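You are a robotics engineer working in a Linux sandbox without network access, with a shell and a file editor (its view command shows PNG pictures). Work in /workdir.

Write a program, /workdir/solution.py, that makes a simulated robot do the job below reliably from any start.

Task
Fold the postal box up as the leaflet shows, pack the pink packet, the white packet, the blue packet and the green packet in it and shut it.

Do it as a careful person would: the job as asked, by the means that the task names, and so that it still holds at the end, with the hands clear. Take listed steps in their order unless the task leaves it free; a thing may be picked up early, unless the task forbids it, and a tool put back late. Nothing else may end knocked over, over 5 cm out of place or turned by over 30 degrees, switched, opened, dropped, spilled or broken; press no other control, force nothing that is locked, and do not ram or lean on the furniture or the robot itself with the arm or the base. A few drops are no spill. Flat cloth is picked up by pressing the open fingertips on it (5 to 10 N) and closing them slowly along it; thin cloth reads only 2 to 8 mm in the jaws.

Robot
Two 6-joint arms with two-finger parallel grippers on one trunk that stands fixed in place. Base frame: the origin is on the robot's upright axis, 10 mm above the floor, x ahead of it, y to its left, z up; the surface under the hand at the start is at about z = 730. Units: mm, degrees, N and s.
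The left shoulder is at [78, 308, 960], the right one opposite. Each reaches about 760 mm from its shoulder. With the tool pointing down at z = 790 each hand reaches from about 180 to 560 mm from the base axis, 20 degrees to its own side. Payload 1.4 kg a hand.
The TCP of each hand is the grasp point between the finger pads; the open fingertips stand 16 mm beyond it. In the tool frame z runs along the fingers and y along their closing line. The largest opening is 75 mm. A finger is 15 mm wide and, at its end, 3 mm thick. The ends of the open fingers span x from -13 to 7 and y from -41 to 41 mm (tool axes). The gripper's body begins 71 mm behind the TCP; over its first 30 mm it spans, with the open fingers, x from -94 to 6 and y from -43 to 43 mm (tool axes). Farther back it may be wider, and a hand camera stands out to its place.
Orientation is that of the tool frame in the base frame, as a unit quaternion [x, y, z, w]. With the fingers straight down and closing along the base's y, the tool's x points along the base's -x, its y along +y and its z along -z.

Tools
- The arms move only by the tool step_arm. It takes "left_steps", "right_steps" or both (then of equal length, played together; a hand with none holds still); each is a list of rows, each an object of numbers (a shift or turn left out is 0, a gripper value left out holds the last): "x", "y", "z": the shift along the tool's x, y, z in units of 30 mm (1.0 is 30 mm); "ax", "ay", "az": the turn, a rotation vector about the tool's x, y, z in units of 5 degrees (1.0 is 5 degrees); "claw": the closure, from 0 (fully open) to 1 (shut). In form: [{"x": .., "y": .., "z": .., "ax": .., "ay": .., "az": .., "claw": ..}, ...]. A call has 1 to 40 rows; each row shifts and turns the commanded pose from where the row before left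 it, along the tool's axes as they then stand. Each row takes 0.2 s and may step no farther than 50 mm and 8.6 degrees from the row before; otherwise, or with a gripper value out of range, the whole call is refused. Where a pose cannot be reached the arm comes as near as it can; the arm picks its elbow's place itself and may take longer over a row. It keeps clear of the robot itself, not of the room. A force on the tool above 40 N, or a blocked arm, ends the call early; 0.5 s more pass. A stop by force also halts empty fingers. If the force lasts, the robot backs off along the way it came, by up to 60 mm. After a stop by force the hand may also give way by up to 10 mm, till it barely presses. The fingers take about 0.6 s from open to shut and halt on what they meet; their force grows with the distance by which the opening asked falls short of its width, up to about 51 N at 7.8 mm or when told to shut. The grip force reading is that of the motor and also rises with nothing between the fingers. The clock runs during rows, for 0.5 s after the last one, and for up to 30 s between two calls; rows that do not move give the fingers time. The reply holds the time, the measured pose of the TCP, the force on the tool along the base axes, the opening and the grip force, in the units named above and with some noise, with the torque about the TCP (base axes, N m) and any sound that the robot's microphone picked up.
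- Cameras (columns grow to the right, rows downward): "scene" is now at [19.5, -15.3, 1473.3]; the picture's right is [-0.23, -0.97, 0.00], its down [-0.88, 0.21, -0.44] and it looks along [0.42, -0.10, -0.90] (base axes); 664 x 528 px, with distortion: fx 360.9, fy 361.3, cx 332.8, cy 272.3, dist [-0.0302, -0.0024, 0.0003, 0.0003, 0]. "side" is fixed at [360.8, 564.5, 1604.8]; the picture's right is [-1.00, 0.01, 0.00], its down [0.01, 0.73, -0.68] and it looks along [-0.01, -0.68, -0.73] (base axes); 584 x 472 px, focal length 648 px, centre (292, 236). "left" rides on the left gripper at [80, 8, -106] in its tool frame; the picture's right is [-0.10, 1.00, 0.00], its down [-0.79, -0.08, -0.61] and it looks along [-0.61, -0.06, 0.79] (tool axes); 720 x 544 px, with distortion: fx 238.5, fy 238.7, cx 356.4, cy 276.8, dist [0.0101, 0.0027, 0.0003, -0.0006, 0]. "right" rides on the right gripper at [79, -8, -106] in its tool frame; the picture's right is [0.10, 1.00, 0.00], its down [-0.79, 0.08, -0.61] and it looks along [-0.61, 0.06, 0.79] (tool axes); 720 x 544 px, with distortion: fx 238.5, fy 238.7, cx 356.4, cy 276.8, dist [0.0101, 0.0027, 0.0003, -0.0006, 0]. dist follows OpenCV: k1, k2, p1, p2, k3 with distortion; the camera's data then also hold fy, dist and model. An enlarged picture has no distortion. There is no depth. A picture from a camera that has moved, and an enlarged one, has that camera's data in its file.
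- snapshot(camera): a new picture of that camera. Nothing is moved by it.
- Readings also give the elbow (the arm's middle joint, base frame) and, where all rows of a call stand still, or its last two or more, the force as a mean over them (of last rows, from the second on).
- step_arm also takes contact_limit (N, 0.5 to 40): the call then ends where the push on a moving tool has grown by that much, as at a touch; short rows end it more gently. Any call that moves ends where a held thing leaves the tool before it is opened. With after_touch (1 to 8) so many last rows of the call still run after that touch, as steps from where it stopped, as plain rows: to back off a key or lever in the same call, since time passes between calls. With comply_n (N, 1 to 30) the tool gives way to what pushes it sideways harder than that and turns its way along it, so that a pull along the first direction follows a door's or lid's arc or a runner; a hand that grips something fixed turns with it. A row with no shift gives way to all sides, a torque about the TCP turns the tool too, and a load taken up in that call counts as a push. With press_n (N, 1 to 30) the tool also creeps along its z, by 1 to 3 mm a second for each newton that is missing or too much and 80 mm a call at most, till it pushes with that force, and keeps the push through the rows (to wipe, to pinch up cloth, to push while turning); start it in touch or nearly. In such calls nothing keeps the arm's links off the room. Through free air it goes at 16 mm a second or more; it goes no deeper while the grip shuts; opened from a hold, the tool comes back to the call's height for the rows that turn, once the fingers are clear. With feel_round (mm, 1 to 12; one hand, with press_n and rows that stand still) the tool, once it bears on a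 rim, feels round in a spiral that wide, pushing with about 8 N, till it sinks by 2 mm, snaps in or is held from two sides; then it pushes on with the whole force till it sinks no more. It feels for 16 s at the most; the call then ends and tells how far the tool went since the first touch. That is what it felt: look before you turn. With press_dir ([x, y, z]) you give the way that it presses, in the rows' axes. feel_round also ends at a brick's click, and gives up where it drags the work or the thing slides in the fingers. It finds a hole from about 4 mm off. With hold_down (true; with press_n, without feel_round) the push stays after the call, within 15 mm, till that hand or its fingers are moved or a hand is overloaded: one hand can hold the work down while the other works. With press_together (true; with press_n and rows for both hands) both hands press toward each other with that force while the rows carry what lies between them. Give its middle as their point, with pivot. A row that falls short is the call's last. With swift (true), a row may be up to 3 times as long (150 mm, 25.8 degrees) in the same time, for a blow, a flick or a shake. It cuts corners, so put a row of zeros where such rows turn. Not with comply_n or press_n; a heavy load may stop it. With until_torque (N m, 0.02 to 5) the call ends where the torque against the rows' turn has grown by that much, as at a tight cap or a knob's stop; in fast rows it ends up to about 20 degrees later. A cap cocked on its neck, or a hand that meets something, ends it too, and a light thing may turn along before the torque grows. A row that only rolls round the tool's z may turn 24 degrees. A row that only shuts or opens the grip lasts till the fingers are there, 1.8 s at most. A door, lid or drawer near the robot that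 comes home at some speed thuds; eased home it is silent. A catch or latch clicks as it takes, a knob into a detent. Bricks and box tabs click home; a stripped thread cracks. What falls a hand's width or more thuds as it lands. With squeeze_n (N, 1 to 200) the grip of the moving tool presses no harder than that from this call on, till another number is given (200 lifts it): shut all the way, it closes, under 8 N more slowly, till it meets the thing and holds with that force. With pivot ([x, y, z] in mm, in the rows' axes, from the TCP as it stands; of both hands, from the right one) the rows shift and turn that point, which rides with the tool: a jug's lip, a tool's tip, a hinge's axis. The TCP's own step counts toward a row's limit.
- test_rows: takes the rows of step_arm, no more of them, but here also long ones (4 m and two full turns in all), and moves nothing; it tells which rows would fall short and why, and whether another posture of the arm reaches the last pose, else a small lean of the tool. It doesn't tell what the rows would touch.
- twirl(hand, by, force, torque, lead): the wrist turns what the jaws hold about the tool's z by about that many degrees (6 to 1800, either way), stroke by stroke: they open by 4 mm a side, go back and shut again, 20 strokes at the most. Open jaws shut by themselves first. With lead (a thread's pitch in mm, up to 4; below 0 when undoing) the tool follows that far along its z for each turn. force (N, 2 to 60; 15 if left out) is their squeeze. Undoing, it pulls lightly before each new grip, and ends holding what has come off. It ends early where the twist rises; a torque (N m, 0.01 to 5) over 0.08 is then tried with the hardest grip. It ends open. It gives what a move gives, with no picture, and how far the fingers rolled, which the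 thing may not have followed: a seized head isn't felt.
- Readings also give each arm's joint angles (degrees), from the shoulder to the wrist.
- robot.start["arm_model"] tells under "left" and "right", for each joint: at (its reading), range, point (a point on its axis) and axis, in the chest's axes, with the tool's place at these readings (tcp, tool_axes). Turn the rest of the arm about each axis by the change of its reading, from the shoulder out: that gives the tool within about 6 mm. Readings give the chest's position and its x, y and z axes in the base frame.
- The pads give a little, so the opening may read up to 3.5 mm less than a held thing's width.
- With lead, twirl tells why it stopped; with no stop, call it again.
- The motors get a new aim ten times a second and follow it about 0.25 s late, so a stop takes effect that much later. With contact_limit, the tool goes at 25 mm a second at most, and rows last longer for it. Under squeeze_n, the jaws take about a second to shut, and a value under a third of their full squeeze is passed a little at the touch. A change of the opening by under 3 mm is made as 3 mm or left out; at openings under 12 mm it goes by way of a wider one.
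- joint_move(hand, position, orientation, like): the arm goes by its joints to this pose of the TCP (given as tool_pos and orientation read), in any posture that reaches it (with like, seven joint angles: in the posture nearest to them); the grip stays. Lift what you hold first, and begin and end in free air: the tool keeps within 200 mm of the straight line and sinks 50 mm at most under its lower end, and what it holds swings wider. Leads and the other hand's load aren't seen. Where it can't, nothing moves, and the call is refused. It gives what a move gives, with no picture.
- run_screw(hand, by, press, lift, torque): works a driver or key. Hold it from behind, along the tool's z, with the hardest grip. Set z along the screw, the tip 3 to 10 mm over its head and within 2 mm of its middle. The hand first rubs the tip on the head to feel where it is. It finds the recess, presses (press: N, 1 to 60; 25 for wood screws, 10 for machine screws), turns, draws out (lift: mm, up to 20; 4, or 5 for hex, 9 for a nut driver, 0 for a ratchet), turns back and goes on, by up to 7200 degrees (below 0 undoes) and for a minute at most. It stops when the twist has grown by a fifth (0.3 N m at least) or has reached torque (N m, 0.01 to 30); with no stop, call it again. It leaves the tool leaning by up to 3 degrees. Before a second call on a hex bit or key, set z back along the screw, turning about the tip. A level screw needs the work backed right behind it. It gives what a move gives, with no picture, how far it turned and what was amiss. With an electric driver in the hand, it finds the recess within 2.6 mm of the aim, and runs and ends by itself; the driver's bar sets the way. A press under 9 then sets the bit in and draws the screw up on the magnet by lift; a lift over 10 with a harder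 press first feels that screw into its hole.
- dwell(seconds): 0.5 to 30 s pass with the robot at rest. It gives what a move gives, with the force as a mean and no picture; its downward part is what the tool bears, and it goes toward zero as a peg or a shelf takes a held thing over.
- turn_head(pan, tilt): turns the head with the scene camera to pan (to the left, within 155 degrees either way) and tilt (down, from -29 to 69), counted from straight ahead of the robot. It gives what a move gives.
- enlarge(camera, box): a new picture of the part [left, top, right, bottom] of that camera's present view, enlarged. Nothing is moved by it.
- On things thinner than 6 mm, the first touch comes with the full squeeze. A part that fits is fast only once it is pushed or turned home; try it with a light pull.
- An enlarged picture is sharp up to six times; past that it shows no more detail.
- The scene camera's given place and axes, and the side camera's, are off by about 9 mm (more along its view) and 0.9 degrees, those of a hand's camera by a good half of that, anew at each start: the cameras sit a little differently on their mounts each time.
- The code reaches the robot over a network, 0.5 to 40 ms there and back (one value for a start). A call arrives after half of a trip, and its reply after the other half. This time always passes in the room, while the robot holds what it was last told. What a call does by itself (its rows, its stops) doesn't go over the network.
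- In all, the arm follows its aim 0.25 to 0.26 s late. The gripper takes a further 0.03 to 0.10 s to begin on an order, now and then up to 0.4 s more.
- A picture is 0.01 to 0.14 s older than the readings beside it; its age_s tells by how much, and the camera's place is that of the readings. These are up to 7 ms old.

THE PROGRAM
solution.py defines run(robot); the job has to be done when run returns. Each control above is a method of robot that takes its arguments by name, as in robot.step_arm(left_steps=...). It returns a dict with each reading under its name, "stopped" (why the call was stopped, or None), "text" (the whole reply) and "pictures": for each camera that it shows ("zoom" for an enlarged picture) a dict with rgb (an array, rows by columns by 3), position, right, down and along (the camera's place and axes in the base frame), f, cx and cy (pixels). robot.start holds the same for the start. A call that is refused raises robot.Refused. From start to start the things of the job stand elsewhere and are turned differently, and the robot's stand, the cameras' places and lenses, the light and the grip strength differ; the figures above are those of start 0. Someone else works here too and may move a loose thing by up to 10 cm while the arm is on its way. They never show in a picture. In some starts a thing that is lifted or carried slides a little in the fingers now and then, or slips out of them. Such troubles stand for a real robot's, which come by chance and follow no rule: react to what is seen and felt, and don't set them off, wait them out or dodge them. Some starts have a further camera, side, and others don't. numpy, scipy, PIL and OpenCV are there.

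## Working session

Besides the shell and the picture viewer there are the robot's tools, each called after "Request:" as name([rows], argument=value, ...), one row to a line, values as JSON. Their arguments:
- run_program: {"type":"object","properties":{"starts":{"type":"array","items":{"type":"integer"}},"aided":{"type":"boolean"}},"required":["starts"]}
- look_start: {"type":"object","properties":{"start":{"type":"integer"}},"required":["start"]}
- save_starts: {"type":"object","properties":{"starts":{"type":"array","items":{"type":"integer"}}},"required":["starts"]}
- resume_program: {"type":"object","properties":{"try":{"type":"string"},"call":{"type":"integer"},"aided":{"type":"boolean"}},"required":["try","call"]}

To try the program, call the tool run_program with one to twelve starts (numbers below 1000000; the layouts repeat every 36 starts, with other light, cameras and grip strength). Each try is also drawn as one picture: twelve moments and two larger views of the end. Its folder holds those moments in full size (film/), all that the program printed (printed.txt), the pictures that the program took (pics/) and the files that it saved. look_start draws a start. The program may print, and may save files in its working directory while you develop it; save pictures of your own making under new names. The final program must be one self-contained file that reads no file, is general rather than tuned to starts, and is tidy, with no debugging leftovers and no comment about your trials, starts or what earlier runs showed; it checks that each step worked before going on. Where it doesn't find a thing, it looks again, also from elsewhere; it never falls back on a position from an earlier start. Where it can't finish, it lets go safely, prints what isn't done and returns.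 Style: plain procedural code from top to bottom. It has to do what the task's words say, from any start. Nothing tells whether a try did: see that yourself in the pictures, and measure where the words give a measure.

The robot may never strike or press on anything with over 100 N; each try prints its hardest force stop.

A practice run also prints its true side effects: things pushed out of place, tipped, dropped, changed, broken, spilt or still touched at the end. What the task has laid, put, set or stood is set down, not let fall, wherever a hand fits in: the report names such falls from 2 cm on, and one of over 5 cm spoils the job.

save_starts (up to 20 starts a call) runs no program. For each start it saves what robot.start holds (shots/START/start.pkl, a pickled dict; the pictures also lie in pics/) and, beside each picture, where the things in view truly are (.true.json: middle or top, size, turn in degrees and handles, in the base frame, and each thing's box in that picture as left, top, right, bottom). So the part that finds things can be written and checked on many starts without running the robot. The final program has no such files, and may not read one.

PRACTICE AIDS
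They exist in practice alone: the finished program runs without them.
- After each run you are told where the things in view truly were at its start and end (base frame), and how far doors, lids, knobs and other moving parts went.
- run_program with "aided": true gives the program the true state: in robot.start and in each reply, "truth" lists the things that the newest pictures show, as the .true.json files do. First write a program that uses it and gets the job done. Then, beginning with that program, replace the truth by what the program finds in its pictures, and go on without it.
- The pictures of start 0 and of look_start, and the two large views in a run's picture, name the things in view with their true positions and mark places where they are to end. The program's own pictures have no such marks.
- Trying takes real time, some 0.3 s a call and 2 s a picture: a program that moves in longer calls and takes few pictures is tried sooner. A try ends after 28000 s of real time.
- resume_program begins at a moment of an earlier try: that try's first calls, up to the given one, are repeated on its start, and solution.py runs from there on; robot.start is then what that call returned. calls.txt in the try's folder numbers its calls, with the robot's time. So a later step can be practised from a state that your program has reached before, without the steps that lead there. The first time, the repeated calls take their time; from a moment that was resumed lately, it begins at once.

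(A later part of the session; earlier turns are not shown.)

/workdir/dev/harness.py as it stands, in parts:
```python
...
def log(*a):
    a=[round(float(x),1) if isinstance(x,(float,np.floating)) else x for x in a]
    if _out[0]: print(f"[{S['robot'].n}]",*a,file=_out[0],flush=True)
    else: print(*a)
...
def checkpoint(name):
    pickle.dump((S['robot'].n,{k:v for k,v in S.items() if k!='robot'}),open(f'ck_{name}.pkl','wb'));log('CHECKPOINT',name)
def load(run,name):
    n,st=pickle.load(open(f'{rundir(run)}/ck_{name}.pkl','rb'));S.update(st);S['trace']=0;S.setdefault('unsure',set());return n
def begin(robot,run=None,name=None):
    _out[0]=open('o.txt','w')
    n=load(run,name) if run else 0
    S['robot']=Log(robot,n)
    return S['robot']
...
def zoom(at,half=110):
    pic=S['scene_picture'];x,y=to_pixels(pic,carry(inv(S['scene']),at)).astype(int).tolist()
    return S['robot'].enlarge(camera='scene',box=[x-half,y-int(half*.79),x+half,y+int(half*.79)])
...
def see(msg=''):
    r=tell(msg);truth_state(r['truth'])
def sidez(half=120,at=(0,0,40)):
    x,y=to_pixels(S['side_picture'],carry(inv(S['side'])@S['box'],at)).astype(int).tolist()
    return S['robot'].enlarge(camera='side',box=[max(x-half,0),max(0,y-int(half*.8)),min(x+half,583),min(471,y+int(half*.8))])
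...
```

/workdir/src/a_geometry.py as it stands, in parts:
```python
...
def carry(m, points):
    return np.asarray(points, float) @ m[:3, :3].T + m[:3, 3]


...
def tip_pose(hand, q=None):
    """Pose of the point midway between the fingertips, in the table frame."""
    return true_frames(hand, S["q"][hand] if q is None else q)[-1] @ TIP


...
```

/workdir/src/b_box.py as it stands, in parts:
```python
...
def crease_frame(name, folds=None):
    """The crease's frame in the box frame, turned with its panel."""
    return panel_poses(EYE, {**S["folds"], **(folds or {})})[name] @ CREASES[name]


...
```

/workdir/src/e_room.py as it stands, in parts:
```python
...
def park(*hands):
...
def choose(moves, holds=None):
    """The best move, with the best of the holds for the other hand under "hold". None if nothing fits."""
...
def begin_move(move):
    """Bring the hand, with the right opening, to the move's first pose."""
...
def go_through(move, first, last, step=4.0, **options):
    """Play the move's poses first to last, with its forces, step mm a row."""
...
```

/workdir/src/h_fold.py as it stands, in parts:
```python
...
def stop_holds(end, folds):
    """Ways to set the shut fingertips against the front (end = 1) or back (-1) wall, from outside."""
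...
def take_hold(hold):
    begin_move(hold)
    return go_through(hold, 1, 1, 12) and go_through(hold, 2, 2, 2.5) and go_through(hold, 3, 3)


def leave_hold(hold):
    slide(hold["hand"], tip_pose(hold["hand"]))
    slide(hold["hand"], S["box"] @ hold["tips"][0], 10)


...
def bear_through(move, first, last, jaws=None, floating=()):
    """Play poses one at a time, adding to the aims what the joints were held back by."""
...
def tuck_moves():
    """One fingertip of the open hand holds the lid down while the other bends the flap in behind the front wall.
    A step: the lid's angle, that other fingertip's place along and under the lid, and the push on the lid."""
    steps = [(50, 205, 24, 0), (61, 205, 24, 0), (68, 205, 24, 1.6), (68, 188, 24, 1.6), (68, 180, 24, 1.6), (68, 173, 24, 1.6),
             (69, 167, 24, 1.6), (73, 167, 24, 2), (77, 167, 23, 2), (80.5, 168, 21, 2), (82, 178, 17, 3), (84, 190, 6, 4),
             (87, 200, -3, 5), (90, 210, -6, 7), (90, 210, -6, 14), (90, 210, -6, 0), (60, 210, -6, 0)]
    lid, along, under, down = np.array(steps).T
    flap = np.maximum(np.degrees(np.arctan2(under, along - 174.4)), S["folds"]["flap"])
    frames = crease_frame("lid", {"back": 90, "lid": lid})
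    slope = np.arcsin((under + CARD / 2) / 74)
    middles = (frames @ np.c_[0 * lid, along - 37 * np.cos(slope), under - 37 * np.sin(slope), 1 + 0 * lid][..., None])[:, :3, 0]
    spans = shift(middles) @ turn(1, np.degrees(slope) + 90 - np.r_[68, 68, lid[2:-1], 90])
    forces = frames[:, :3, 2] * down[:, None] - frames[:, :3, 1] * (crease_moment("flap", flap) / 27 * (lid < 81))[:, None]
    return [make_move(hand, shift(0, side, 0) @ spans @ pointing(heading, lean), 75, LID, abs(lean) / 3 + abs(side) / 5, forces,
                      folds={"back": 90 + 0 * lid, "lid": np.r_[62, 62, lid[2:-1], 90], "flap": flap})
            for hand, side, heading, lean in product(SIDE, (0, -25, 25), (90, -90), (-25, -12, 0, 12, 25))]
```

```bash
cd /workdir && cat runs/012_start25/solution.py; echo ------; cat runs/039_start25/solution.py; echo -----; diff dev/h_fold_hook.py src/h_fold.py | grep '^<' | tail -n 50
```

```text
exec(open('/workdir/dev/harness.py').read())
def run(robot):
    robot=begin(robot);r=robot.start
    S.update(q={},width={},aim={h:read_tcp(r,h) for h in SIDE},cal={h:CAL_MEAN.copy() for h in SIDE})
    take_readings(r);S['want']=dict(S['q'])
    S['mount']={h:inv(read_tcp(r,h))@stated_pose(r['pictures'][h]) for h in SIDE}
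    c,yaw,_=truebox(r['truth']);S['table_z']=c[2]-1.5;S['box']=B=flat_pose(c[0],c[1],yaw)
    for h in SIDE: jm(h,PARK);set_jaws(h,0)
    robot.turn_head(pan=0,tilt=62)
    pic=S['scene_picture']=robot.snapshot(camera='scene')['pictures']['scene']
    view,tr=fit_rim(pic,inv(shift(0,0,-S['table_z'])@stated_pose(pic))@B);S['scene']=B@inv(view)
    pic=zoom(carry(B,[-80,0,0]),160)['pictures']['zoom']
    view,tr=fit_rim(pic,view,(6,4,3));S['scene']=B@inv(view)
    pic=S['side_picture']=robot.snapshot(camera='side')['pictures']['side']
    view,tr=fit_rim(pic,inv(shift(0,0,-S['table_z'])@stated_pose(pic))@B);S['side']=B@inv(view)
    rng=np.random.default_rng(2);c=B[:3,3];S['sights']={}
    for h in SIDE:
        s=SIDE[h];sights=S['sights'][h]=[]
        while len(sights)<14:
            az=np.degrees(np.arctan2(c[1]-300*s,c[0]-60))
            R=turn(2,az)@turn(1,rng.uniform(-50,25))@turn(0,rng.uniform(-40,40))@turn(2,rng.uniform(-100,100))@DOWN
            d=carry(R,[-.3,0,.95])
            if d[2]>-.6: continue
            p=c+[rng.uniform(-120,120),rng.uniform(-150,150),0]-d*rng.uniform(180,280)-carry(R,[80,0,-122])
            q=tip_joints(h,shift(p)@R)
            if joint_room(q)<5 or p[2]<45 or p[0]<280 or true_frames(h,q)[3][0,3]<230: continue
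            if tip_pose(h,np.linspace(aimed_joints(h),q,20))[:,2,3].min()<35: continue
            jm(h,q);take_readings(robot.dwell(seconds=.5))
            pic=robot.snapshot(camera=h)['pictures'][h]
            C=hand_camera(h,S['q'][h])
            view,tr=fit_rim(pic,inv(C)@B)
            sights.append((S['q'][h],pic,tr,B))
            t=tip_pose(h)
            log(h,len(tr[0]),(B@inv(view)@inv(C)@t)[:3,3]-t[:3,3],round(fit_arm(h,sights),3)*100,S['q'][h]-q)
        log(S['cal'][h].round(2).tolist())
        jm(h,PARK)
    checkpoint('cal')
    # pictures of the hand
    h='right'
    def sz(at,half):
        x,y=to_pixels(S['side_picture'],carry(inv(S['side']),at)).astype(int).tolist()
        robot.enlarge(camera='side',box=[x-half,y-int(half*.8),x+half,y+int(half*.8)])
    for w in (0,75):
        set_jaws(h,w)
        for q in ([-20,15,100,35,90,0],[-20,15,100,35,90,90],[-20,15,100,35,90,-90],[-20,15,100,35,90,45],[-20,15,100,35,90,-45],[-40,25,90,65,90,0],[-40,25,90,65,90,90]):
            jm(h,np.array(q,float));take_readings(robot.dwell(seconds=.5))
            p=carry(tip_pose(h),[0,0,-80]);log(q,p)
            zoom(p,100);sz(p,110)
------
exec(open('/workdir/dev/harness.py').read())
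def run(robot):
    robot=begin(robot,38,'hooked')
    move=S['move'];hand, last = move["hand"], len(move["tips"]) - 3
    bear_through(move,12,last,floating=range(12,30))
    slide(hand,tip_pose(hand));see()
    S['folds'].update(front=90,top=72,inner=108)
    set_jaws(hand,16);slide(hand,at((88,45,12),pointing(90,5)),4)
    set_jaws(hand,0,squeeze_n=15);st(hand);see()
    leave_hold(move['hold']);park('right')
    slide(hand,at((88,95,12),pointing(90,5)),4);see()
    checkpoint('pinched')
    y=here(hand)[1]-4
    for lean,f in ((15,0),(20,0),(23,0),(24,5),(24,10),(25,15),(25,20),(26,25),(26,30),(26,35),(26,40)):
        q=tip_joints(hand,at((88,y,12),pointing(90,lean)))
        ok=follow(hand,np.linspace(S['want'][hand],q,4)[1:],(0,0,-f),(-92,0,-85));log(q);st(hand,f);tell()
        if not ok: break
    sidez(100,(100,0,30))
    slide(hand,at((88,y,12),pointing(90,15)),4);tell()
    set_jaws(hand,32,squeeze_n=200);tell()
    slide(hand,at((88,y,112),pointing(90,0)),8)
    see();park('left','right');sidez(80,(100,0,30))
    checkpoint('front')
-----
<     if go_through(move, 1, 1, 12) and go_through(move, 2, 2, 2.5) and go_through(move, 3, 3):
<         st(hand, "press")
<         shut = move["widths"][10] - (8 if end < 80 else 0)
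<         go_through(move, 4, 4, jaws=shut, squeeze_n=12 if start < 8 else 9)
<         take_readings(S["robot"].dwell(seconds=0.5))
<         st(hand, "shut")
<         go_through(move, 5, 10, 2.5, jaws=shut)
<         take_readings(S["robot"].dwell(seconds=S.get("dwell", 0.5)))
<         st(hand, "up"); tell("up", hand)
<     slide(hand, tip_pose(hand), jaws=75)
<     slide(hand, S["box"] @ move["tips"][12], 10, squeeze_n=200)
<     return True
<         tips = shift((frames @ (along, out, -CARD / 2, 1))[:, :3] - off[..., None] * frames[:, :3, 2]) @ lies
< def bear_through(move, first, last, jaws=None):
<     lead, braced = np.zeros(6), np.zeros(3)
<         if hold and norm(brace - braced) > 1.5:
<             braced = brace
<             follow(hold["hand"], [S["want"][hold["hand"]]], S["box"][:3, :3] @ (hold["forces"][-1] + brace))
<         lead = np.clip(lead + 0.8 * (S["want"][hand] - S["q"][hand]), -MOST_LEAD, MOST_LEAD)
< def push(moves, holds):
<     last = len(move["tips"]) - 3
<     go_through(move, last + 1, last + 2, 6)
<     """Push the inner wall up by its edge while the front wall stays down."""
<     steps = (3, 17, 8, 5), (5, 26, 13, 5.5), (5, 38, 16, 5), (4, 52, 16, 4), (2, 68, 14, 3.5), (0, 84, 14, 3.5)
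<     for *folds, push in [(*now, 0)] + [step for step in steps if sum(step[:3]) > min(sum(now) + 6, 90)]:
<     return front_moves([moved(rows[0], 12, 50), moved(rows[0], 9, 3), *rows, moved(rows[-1], 22, 0), moved(rows[-1], 40, 45)])
<     rows = [((edge[0] + root[0]) / 2, z, 0, 64, 0, 0, *now) for z in (edge[1] + 35, root[1] + 20)]
<     for front in np.linspace(now[0], 84, 8):
<         top, a = 90 - 0.85 * front, np.radians(front)
<         pull = 5 * (front > now[0])
<         rows.append((*on_inner_wall(front, top, 0, 14) - (1.5, 0), -0.15 * front, 3,
<                      -pull * np.sin(a), pull * np.cos(a), front, top, 0))
<     return front_moves(rows + [(120, 60, 0, 3, 0, 0, 55, 30, 5), (120, 115, 0, 45, 0, 0, 50, 40, 4)])
<         bear_through(move, 3, 9, jaws=0)
<         go_through(move, 10, 10, jaws=0)
<     go_through(move, 11, 11, 8)
<             for front, push in zip(np.linspace(now[0], 84, 4), (0, 2, 3.5, 5))]
<     rows += [span_row((96, 30), tilt, width, -7, 0, 84, *now[1:]) for tilt, width in ((20, 75), (40, 75), (42, 52))]
<     for *folds, out, height, fx, fz in ((86, 32, 68, 36, 30, -5, -1), (88, 36, 85, 36, 29, -3, -4),
<                                         (89, 44, 98, 35, 26, -2, -4), (90, 58, 102, 33, 22, -1, -3),
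<                                         (90, 90, 90, 30, 19.5, 0, 0)):
< def roll_front(move):
<     hand, last = move["hand"], len(move["tips"]) - 3
<     if go_through(move, 1, 1, 10) and bear_through(move, 2, last - 1):
<         go_through(move, last, last)
<         st(hand);tell()
<         set_jaws(hand, 0)
<         st(hand);tell()
<     set_jaws(hand, max(S["width"][hand], 32))
<     go_through(move, last + 2, last + 2, 8)
```

```bash
cd /workdir && cat > solution.py <<'E'
exec(open('/workdir/dev/harness.py').read())
def run(robot):
    robot=begin(robot,61,'backed');t=S['t'];h=t['hand']
    sidez(70,(40,0,90));zoom(carry(S['box'],[40,0,90]),70);robot.snapshot(camera=h)
    T=inv(S['box']@crease_frame('lid',{'back':90,'lid':75}))@tip_pose(h)
    log(h,carry(T,[(0,37,0),(0,-37,0)]),T[:3,:3]*10)
    see()
E
```

```text
(no output)
```

Request:
resume_program(try="061_start25", call=1070, aided=true)

```text
start 25: the program ran to its end; ended at 1656 s after 4 calls; force stops 0; side effects: post box flap is still touched; picture: runs/062_start25/film.png
truly, at the start (base frame, mm): postal box middle [399.0, -1.0, 736.0], turned 151.0 degrees; packet middle [579.0, 335.0, 748.0], turned -2.0 degrees; postal box inside top [398.0, -2.0, 738.0], turned 151.0 degrees; packet middle [517.0, 255.0, 744.0], turned 3.0 degrees; packet middle [587.0, 162.0, 745.0], turned -153.0 degrees; packet middle [694.0, 255.0, 749.0], turned -61.0 degrees; postal box back wall middle [344.0, -103.0, 736.0], turned to -0.0 degrees (shut 90.0, open 0.0); postal box right back ear middle [229.0, -40.0, 736.0], turned to 0.0 degrees (shut 90.0, open 0.0); postal box lid middle [291.0, -200.0, 736.0], turned to 0.0 degrees (shut 90.0, open 0.0); postal box right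 side middle [284.0, 61.0, 736.0], turned to 0.0 degrees (shut 90.0, open 0.0); postal box right lid wing middle [183.0, -145.0, 736.0], turned to 0.0 degrees (shut 90.0, open 0.0); postal box left back ear middle [459.0, -164.0, 736.0], turned to 0.0 degrees (shut 90.0, open 0.0); postal box left side middle [514.0, -63.0, 736.0], turned to 0.0 degrees (shut 90.0, open 0.0); postal box right front ear middle [340.0, 165.0, 736.0], turned to -0.0 degrees (shut 90.0, open 0.0); postal box left lid wing middle [395.0, -260.0, 736.0], turned to 0.0 degrees (shut 90.0, open 0.0); postal box front wall middle [454.0, 101.0, 736.0], turned to -0.0 degrees (shut 90.0, open 0.0)
truly, at the end (base frame, mm): postal box middle [413.0, 43.0, 736.0], turned 163.0 degrees; packet middle [377.0, 82.0, 751.0], turned -17.0 degrees; postal box inside top [413.0, 41.0, 738.0], turned 163.0 degrees; packet middle [463.0, 52.0, 747.0], turned -16.0 degrees; packet middle [440.0, -13.0, 748.0], turned 164.0 degrees; packet middle [694.0, 255.0, 749.0], turned -61.0 degrees; postal box back wall middle [386.0, -44.0, 760.0], turned to 89.9 degrees (shut 90.0, open 0.0); postal box lid flap middle [440.0, 129.0, 816.0], turned to 57.6 degrees (shut 90.0, open 0.0); postal box wall top middle [440.0, 127.0, 785.0], turned to 76.7 degrees (shut 90.0, open 0.0); postal box left back ear middle [463.0, -65.0, 761.0], turned to 89.6 degrees (shut 90.0, open 0.0); postal box right back ear middle [310.0, -17.0, 761.0], turned to 89.6 degrees (shut 90.0, open 0.0); postal box inner wall middle [439.0, 124.0, 762.0], turned to 102.2 degrees (shut 90.0, open 0.0); postal box front wall middle [441.0, 131.0, 760.0], turned to 89.6 degrees (shut 90.0, open 0.0); postal box lid middle [411.0, 35.0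, 807.0], turned to 74.9 degrees (shut 90.0, open 0.0); postal box left lid wing middle [511.0, 12.0, 790.0], turned to 89.0 degrees (shut 90.0, open 0.0); postal box right lid wing middle [316.0, 74.0, 790.0], turned to 90.6 degrees (shut 90.0, open 0.0)
truly, parts that move: postal box back wall turns from 90 (shut) to 0 (open) degrees: -0 at the start, -0.2 to 90.5 on the way, 89.9 at the end; postal box right back ear turns from 90 (shut) to 0 (open) degrees: 0 at the start, -3.4 to 164.1 on the way, 89.6 at the end; postal box lid turns from 90 (shut) to 0 (open) degrees: 0 at the start, -1.5 to 75.1 on the way, 74.9 at the end; postal box right side turns from 90 (shut) to 0 (open) degrees: 0 at the start, 0 to 88.9 on the way, 88.8 at the end; postal box right lid wing turns from 90 (shut) to 0 (open) degrees: 0 at the start, 0 to 170.1 on the way, 90.6 at the end; postal box left back ear turns from 90 (shut) to 0 (open) degrees: 0 at the start, 0 to 90.1 on the way, 89.6 at the end; postal box left side turns from 90 (shut) to 0 (open) degrees: 0 at the start, 0 to 88.8 on the way, 88.7 at the end; postal box right front ear turns from 90 (shut) to 0 (open) degrees: -0 at the start, -0 to 89.6 on the way, 89.6 at the end
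```

```bash
cd /workdir && dev/o; ls runs/062*/pics; cat dev/mont.py
```

```text
/workdir/runs/062_start25
[1073] left [[ -4.7 192.4  22.8]
 [ -5.  151.2 -38.7]] [[ 9.8  0.  -2. ]
 [-1.7  5.6 -8.1]
 [ 1.1  8.3  5.5]]
[1074]  ([413.0, 43.0, 736.0], 73.0, 0)  back 90 lid 75 flap 58 RBE 90 RW 91 LBE 90 LW 89
1161_zoom.json
1161_zoom.png
1162_zoom.json
1162_zoom.png
1163_left.json
1163_left.png
1164_zoom.json
1164_zoom.png
import sys,glob,cv2,numpy as np
run=sys.argv[1];pat=sys.argv[2] if len(sys.argv)>2 else '*';sel=sys.argv[3] if len(sys.argv)>3 else ':'
cols=int(sys.argv[4]) if len(sys.argv)>4 else 3;W=int(sys.argv[5]) if len(sys.argv)>5 else 500
crop=eval(sys.argv[6]) if len(sys.argv)>6 else None
d=sorted(glob.glob('/workdir/runs/*'),key=lambda x:int(x.split('/')[-1].split('_')[0]))[-1] if run=='last' else glob.glob(f'/workdir/runs/{run}*')[0] if '_' in run else glob.glob(f'/workdir/runs/{int(run):03d}_*')[0]
f=sorted(sum([glob.glob(f'{d}/pics/*{p}.png')+glob.glob(f'{d}/*_{p}.jpg') for p in pat.split(',')],[]),key=lambda x:(int(x.split('/')[-1].split('_')[0]),x))
f=eval(f'f[{sel}]') if ':' in sel else [f[int(i)] for i in sel.split(',')]
ims=[]
for x in f:
    im=cv2.imread(x)
    if crop and not 'zoom' in x: im=im[crop[1]:crop[3],crop[0]:crop[2]]
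    im=cv2.resize(im,(W,int(W*.79)),interpolation=cv2.INTER_AREA if im.shape[1]>W else cv2.INTER_CUBIC);im=(255*(im/255.)**.65).astype('u1')
    cv2.putText(im,x.split('/')[-1][:-4],(4,16),0,.5,(0,255,255),1);ims.append(im)
while len(ims)%cols: ims.append(ims[0]*0)
cv2.imwrite('/workdir/dev/a.png',np.vstack([np.hstack(ims[i:i+cols]) for i in range(0,len(ims),cols)]));print(d,len(f))
```

```bash
cd /workdir && cat > dev/t.py <<'E'
exec(open('/workdir/dev/harness.py').read())
load(61,'backed');t=S['t'];h=t['hand']
print(t['tips'][2]*[10,10,10,1]);print((inv(S['box'])@tip_pose(h))*[10,10,10,1])
print(crease_frame('lid',{'back':90,'lid':75})*[10,10,10,1])
E
python3 dev/t.py; python3 dev/mont.py last zoom,left 0:3 3 520
```

```text
[[ -1.4   7.4  -6.6  71.3]
 [  9.8  -0.   -2.1  -5.9]
 [ -1.5  -6.7  -7.3 103.8]
 [  0.    0.    0.    1. ]]
[[ -1.3   7.5  -6.4  72.3]
 [  9.8   0.   -2.   -4.9]
 [ -1.5  -6.6  -7.4 101.6]
 [  0.    0.    0.    1. ]]
[[  0.    9.7   2.6 -91.6]
 [ 10.   -0.   -0.   -0. ]
 [ -0.    2.6  -9.7  49.5]
 [  0.    0.    0.    1. ]]
/workdir/runs/062_start25 3
```

View /workdir/dev/a.png

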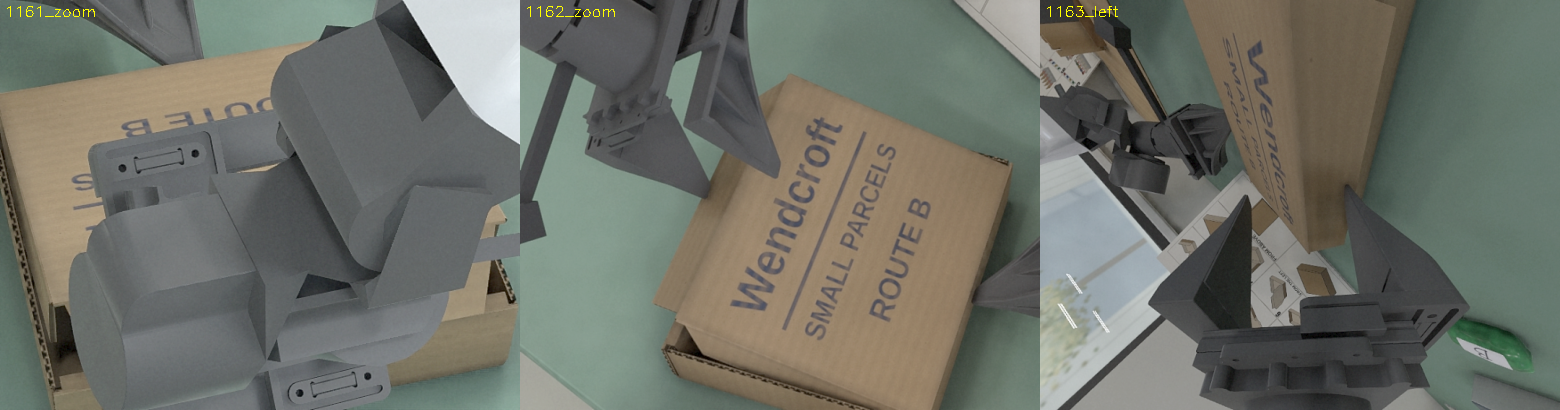

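```bash
cd /workdir && sed -i 's/turn(1, np.degrees(slope) + 90 - np.r_\[68, 68, lid\[2:-1\], 90\])/turn(1, np.degrees(slope) - 90 + np.r_[68, 68, lid[2:-1], 90])/' src/h_fold.py && cat > solution.py <<'E'
exec(open('/workdir/dev/harness.py').read())
def run(robot):
    robot=begin(robot,61,'swung');m=S['m'];a=m['hand'];b=OTHER[a];S['trace']=1
    leave_hold(m.pop('hold'));see()
    t=choose([k for k in tuck_moves() if k['hand']==b]);log(t['score'])
    begin_move(t);bear_through(t,1,2)
    go_through(m,16,17,8)
    k=choose([k for k in stop_holds(-1,{'back':90,'lid':70}) if k['hand']==a]);log(k['score'])
    take_hold(k);t['hold']=k;S['t']=t;checkpoint('backed')
    ok=bear_through(t,3,14);sidez(70,(0,0,40));checkpoint('pressed')
    go_through(t,15,16,5);see();leave_hold(k);see();park(*SIDE);robot.dwell(seconds=20);see();sidez(70,(0,0,40))
E
```

```text
(no output)
```

Request:
resume_program(try="061_start25", call=1057, aided=true)

```text
start 25: the program ran to its end; ended at 1716 s after 45 calls; force stops 0; side effects: none; picture: runs/063_start25/film.png
truly, at the start (base frame, mm): postal box middle [399.0, -1.0, 736.0], turned 151.0 degrees; packet middle [579.0, 335.0, 748.0], turned -2.0 degrees; postal box inside top [398.0, -2.0, 738.0], turned 151.0 degrees; packet middle [517.0, 255.0, 744.0], turned 3.0 degrees; packet middle [587.0, 162.0, 745.0], turned -153.0 degrees; packet middle [694.0, 255.0, 749.0], turned -61.0 degrees; postal box back wall middle [344.0, -103.0, 736.0], turned to -0.0 degrees (shut 90.0, open 0.0); postal box right back ear middle [229.0, -40.0, 736.0], turned to 0.0 degrees (shut 90.0, open 0.0); postal box lid middle [291.0, -200.0, 736.0], turned to 0.0 degrees (shut 90.0, open 0.0); postal box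 right side middle [284.0, 61.0, 736.0], turned to 0.0 degrees (shut 90.0, open 0.0); postal box right lid wing middle [183.0, -145.0, 736.0], turned to 0.0 degrees (shut 90.0, open 0.0); postal box left back ear middle [459.0, -164.0, 736.0], turned to 0.0 degrees (shut 90.0, open 0.0); postal box left side middle [514.0, -63.0, 736.0], turned to 0.0 degrees (shut 90.0, open 0.0); postal box right front ear middle [340.0, 165.0, 736.0], turned to -0.0 degrees (shut 90.0, open 0.0); postal box left lid wing middle [395.0, -260.0, 736.0], turned to 0.0 degrees (shut 90.0, open 0.0); postal box front wall middle [454.0, 101.0, 736.0], turned to -0.0 degrees (shut 90.0, open 0.0)
truly, at the end (base frame, mm): postal box middle [420.0, 67.0, 736.0], turned 162.0 degrees; packet middle [384.0, 104.0, 751.0], turned -17.0 degrees; postal box inside top [420.0, 65.0, 738.0], turned 162.0 degrees; packet middle [470.0, 74.0, 747.0], turned -17.0 degrees; packet middle [445.0, 9.0, 748.0], turned 163.0 degrees; packet middle [694.0, 255.0, 749.0], turned -61.0 degrees; plywood divider middle [93.0, -647.0, 793.0], turned -127.0 degrees; plywood divider middle [71.0, -677.0, 793.0], turned -127.0 degrees; plywood divider middle [48.0, -708.0, 793.0], turned -127.0 degrees; plywood divider middle [25.0, -738.0, 793.0], turned -127.0 degrees; divider holder middle [48.0, -708.0, 747.0], turned -127.0 degrees; plywood divider middle [3.0, -769.0, 793.0], turned -127.0 degrees
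truly, parts that move: postal box back wall turns from 90 (shut) to 0 (open) degrees: -0 at the start, -0.2 to 90.5 on the way, 87.5 at the end; postal box right back ear turns from 90 (shut) to 0 (open) degrees: 0 at the start, -3.4 to 164.1 on the way, 89.8 at the end; postal box lid turns from 90 (shut) to 0 (open) degrees: 0 at the start, -1.5 to 94.6 on the way, 94.6 at the end; postal box right side turns from 90 (shut) to 0 (open) degrees: 0 at the start, 0 to 89.5 on the way, 89.5 at the end; postal box right lid wing turns from 90 (shut) to 0 (open) degrees: 0 at the start, 0 to 170.1 on the way, 90 at the end; postal box left back ear turns from 90 (shut) to 0 (open) degrees: 0 at the start, 0 to 92.6 on the way, 89.8 at the end; postal box left side turns from 90 (shut) to 0 (open) degrees: 0 at the start, 0 to 89.5 on the way, 89.5 at the end; postal box right front ear turns from 90 (shut) to 0 (open) degrees: -0 at the start, -0 to -0 on the way, -0 at the end
```

```bash
cd /workdir && dev/o
```

```text
/workdir/runs/063_start25
[1060]  ([414.0, 43.0, 736.0], 72.0, 0)  back 90 lid 63 flap 57 RBE 90 RW 91 LBE 90 LW 89
[1060] 56.0
[1063] 1 back 90/90 lid 62/63 flap 57/57  | err 1 1 -1 | F -0 -0 -3 w 74 0 | box 1 0 -0 0
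[1064] 2 back 90/90 lid 68/68 flap 57/57  | err 1 2 -2 | F 0 -0 -4 w 74 0 | box 1 0 -0 0
[1065] 2 back 90/90 lid 68/68 flap 57/57  | err 0 2 -2 | F -0 -0 2 w 74 0 | box 1 0 -0 0
[1066] 59.2
[1070] CHECKPOINT backed
[1071] 3 back 90/90 lid 68/69 flap 60/57  | err 1 0 -1 | F -0 -0 -2 w 74 0 | box 1 0 -0 0
[1073] 4 back 90/89 lid 68/69 flap 77/75  | err -1 1 -2 | F -3 0 -3 w 74 1 | box 1 0 -0 0
[1075] 5 back 90/86 lid 68/73 flap 93/90  | err -4 1 -2 | F -4 -0 -3 w 75 1 | box 1 0 -0 0
[1077] 6 back 90/85 lid 69/76 flap 107/106  | err -5 1 -4 | F -6 0 -4 w 75 3 | box 1 0 -0 0
[1078] 7 back 90/86 lid 73/78 flap 107/107  | err -6 1 -0 | F -5 0 -0 w 75 2 | box 1 0 -0 0
[1079] 8 back 90/86 lid 77/81 flap 108/107  | err -5 2 -0 | F -5 0 -2 w 75 2 | box 1 0 -0 0
[1080] 9 back 90/86 lid 80/83 flap 107/105  | err -4 1 1 | F -4 -0 -3 w 75 2 | box 1 1 -0 0
[1082] 10 back 90/88 lid 82/86 flap 78/92  | err 17 1 -1 | F 2 0 0 w 74 1 | box 16 1 -0 0
[1084] 11 back 90/87 lid 84/87 flap 57/90  | err 4 1 -1 | F 1 0 -2 w 74 1 | box 16 1 -0 0
[1086] 12 back 90/87 lid 87/90 flap 57/89  | err -5 0 -2 | F 2 0 -2 w 74 0 | box 17 0 -0 0
[1088] 13 back 90/90 lid 90/92 flap 57/88  | err -1 1 -3 | F 2 0 -2 w 74 0 | box 25 2 -0 0
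[1090] 14 back 90/90 lid 90/93 flap 57/88  | err 1 2 -5 | F 2 1 -4 w 74 1 | box 25 2 -0 0
[1091] 14 back 90/90 lid 90/93 flap 57/88  | err -0 2 -4 | F 2 1 -3 w 74 0 | box 25 2 -0 0
[1092] CHECKPOINT pressed
[1094]  ([420.0, 67.0, 736.0], 72.0, 0)  back 88 lid 95 flap 85 RBE 90 RW 90 LBE 90 LW 89
[1097]  ([420.0, 67.0, 736.0], 72.0, 0)  back 88 lid 95 flap 85 RBE 90 RW 90 LBE 90 LW 89
[1101]  ([420.0, 67.0, 736.0], 72.0, 0) 
```

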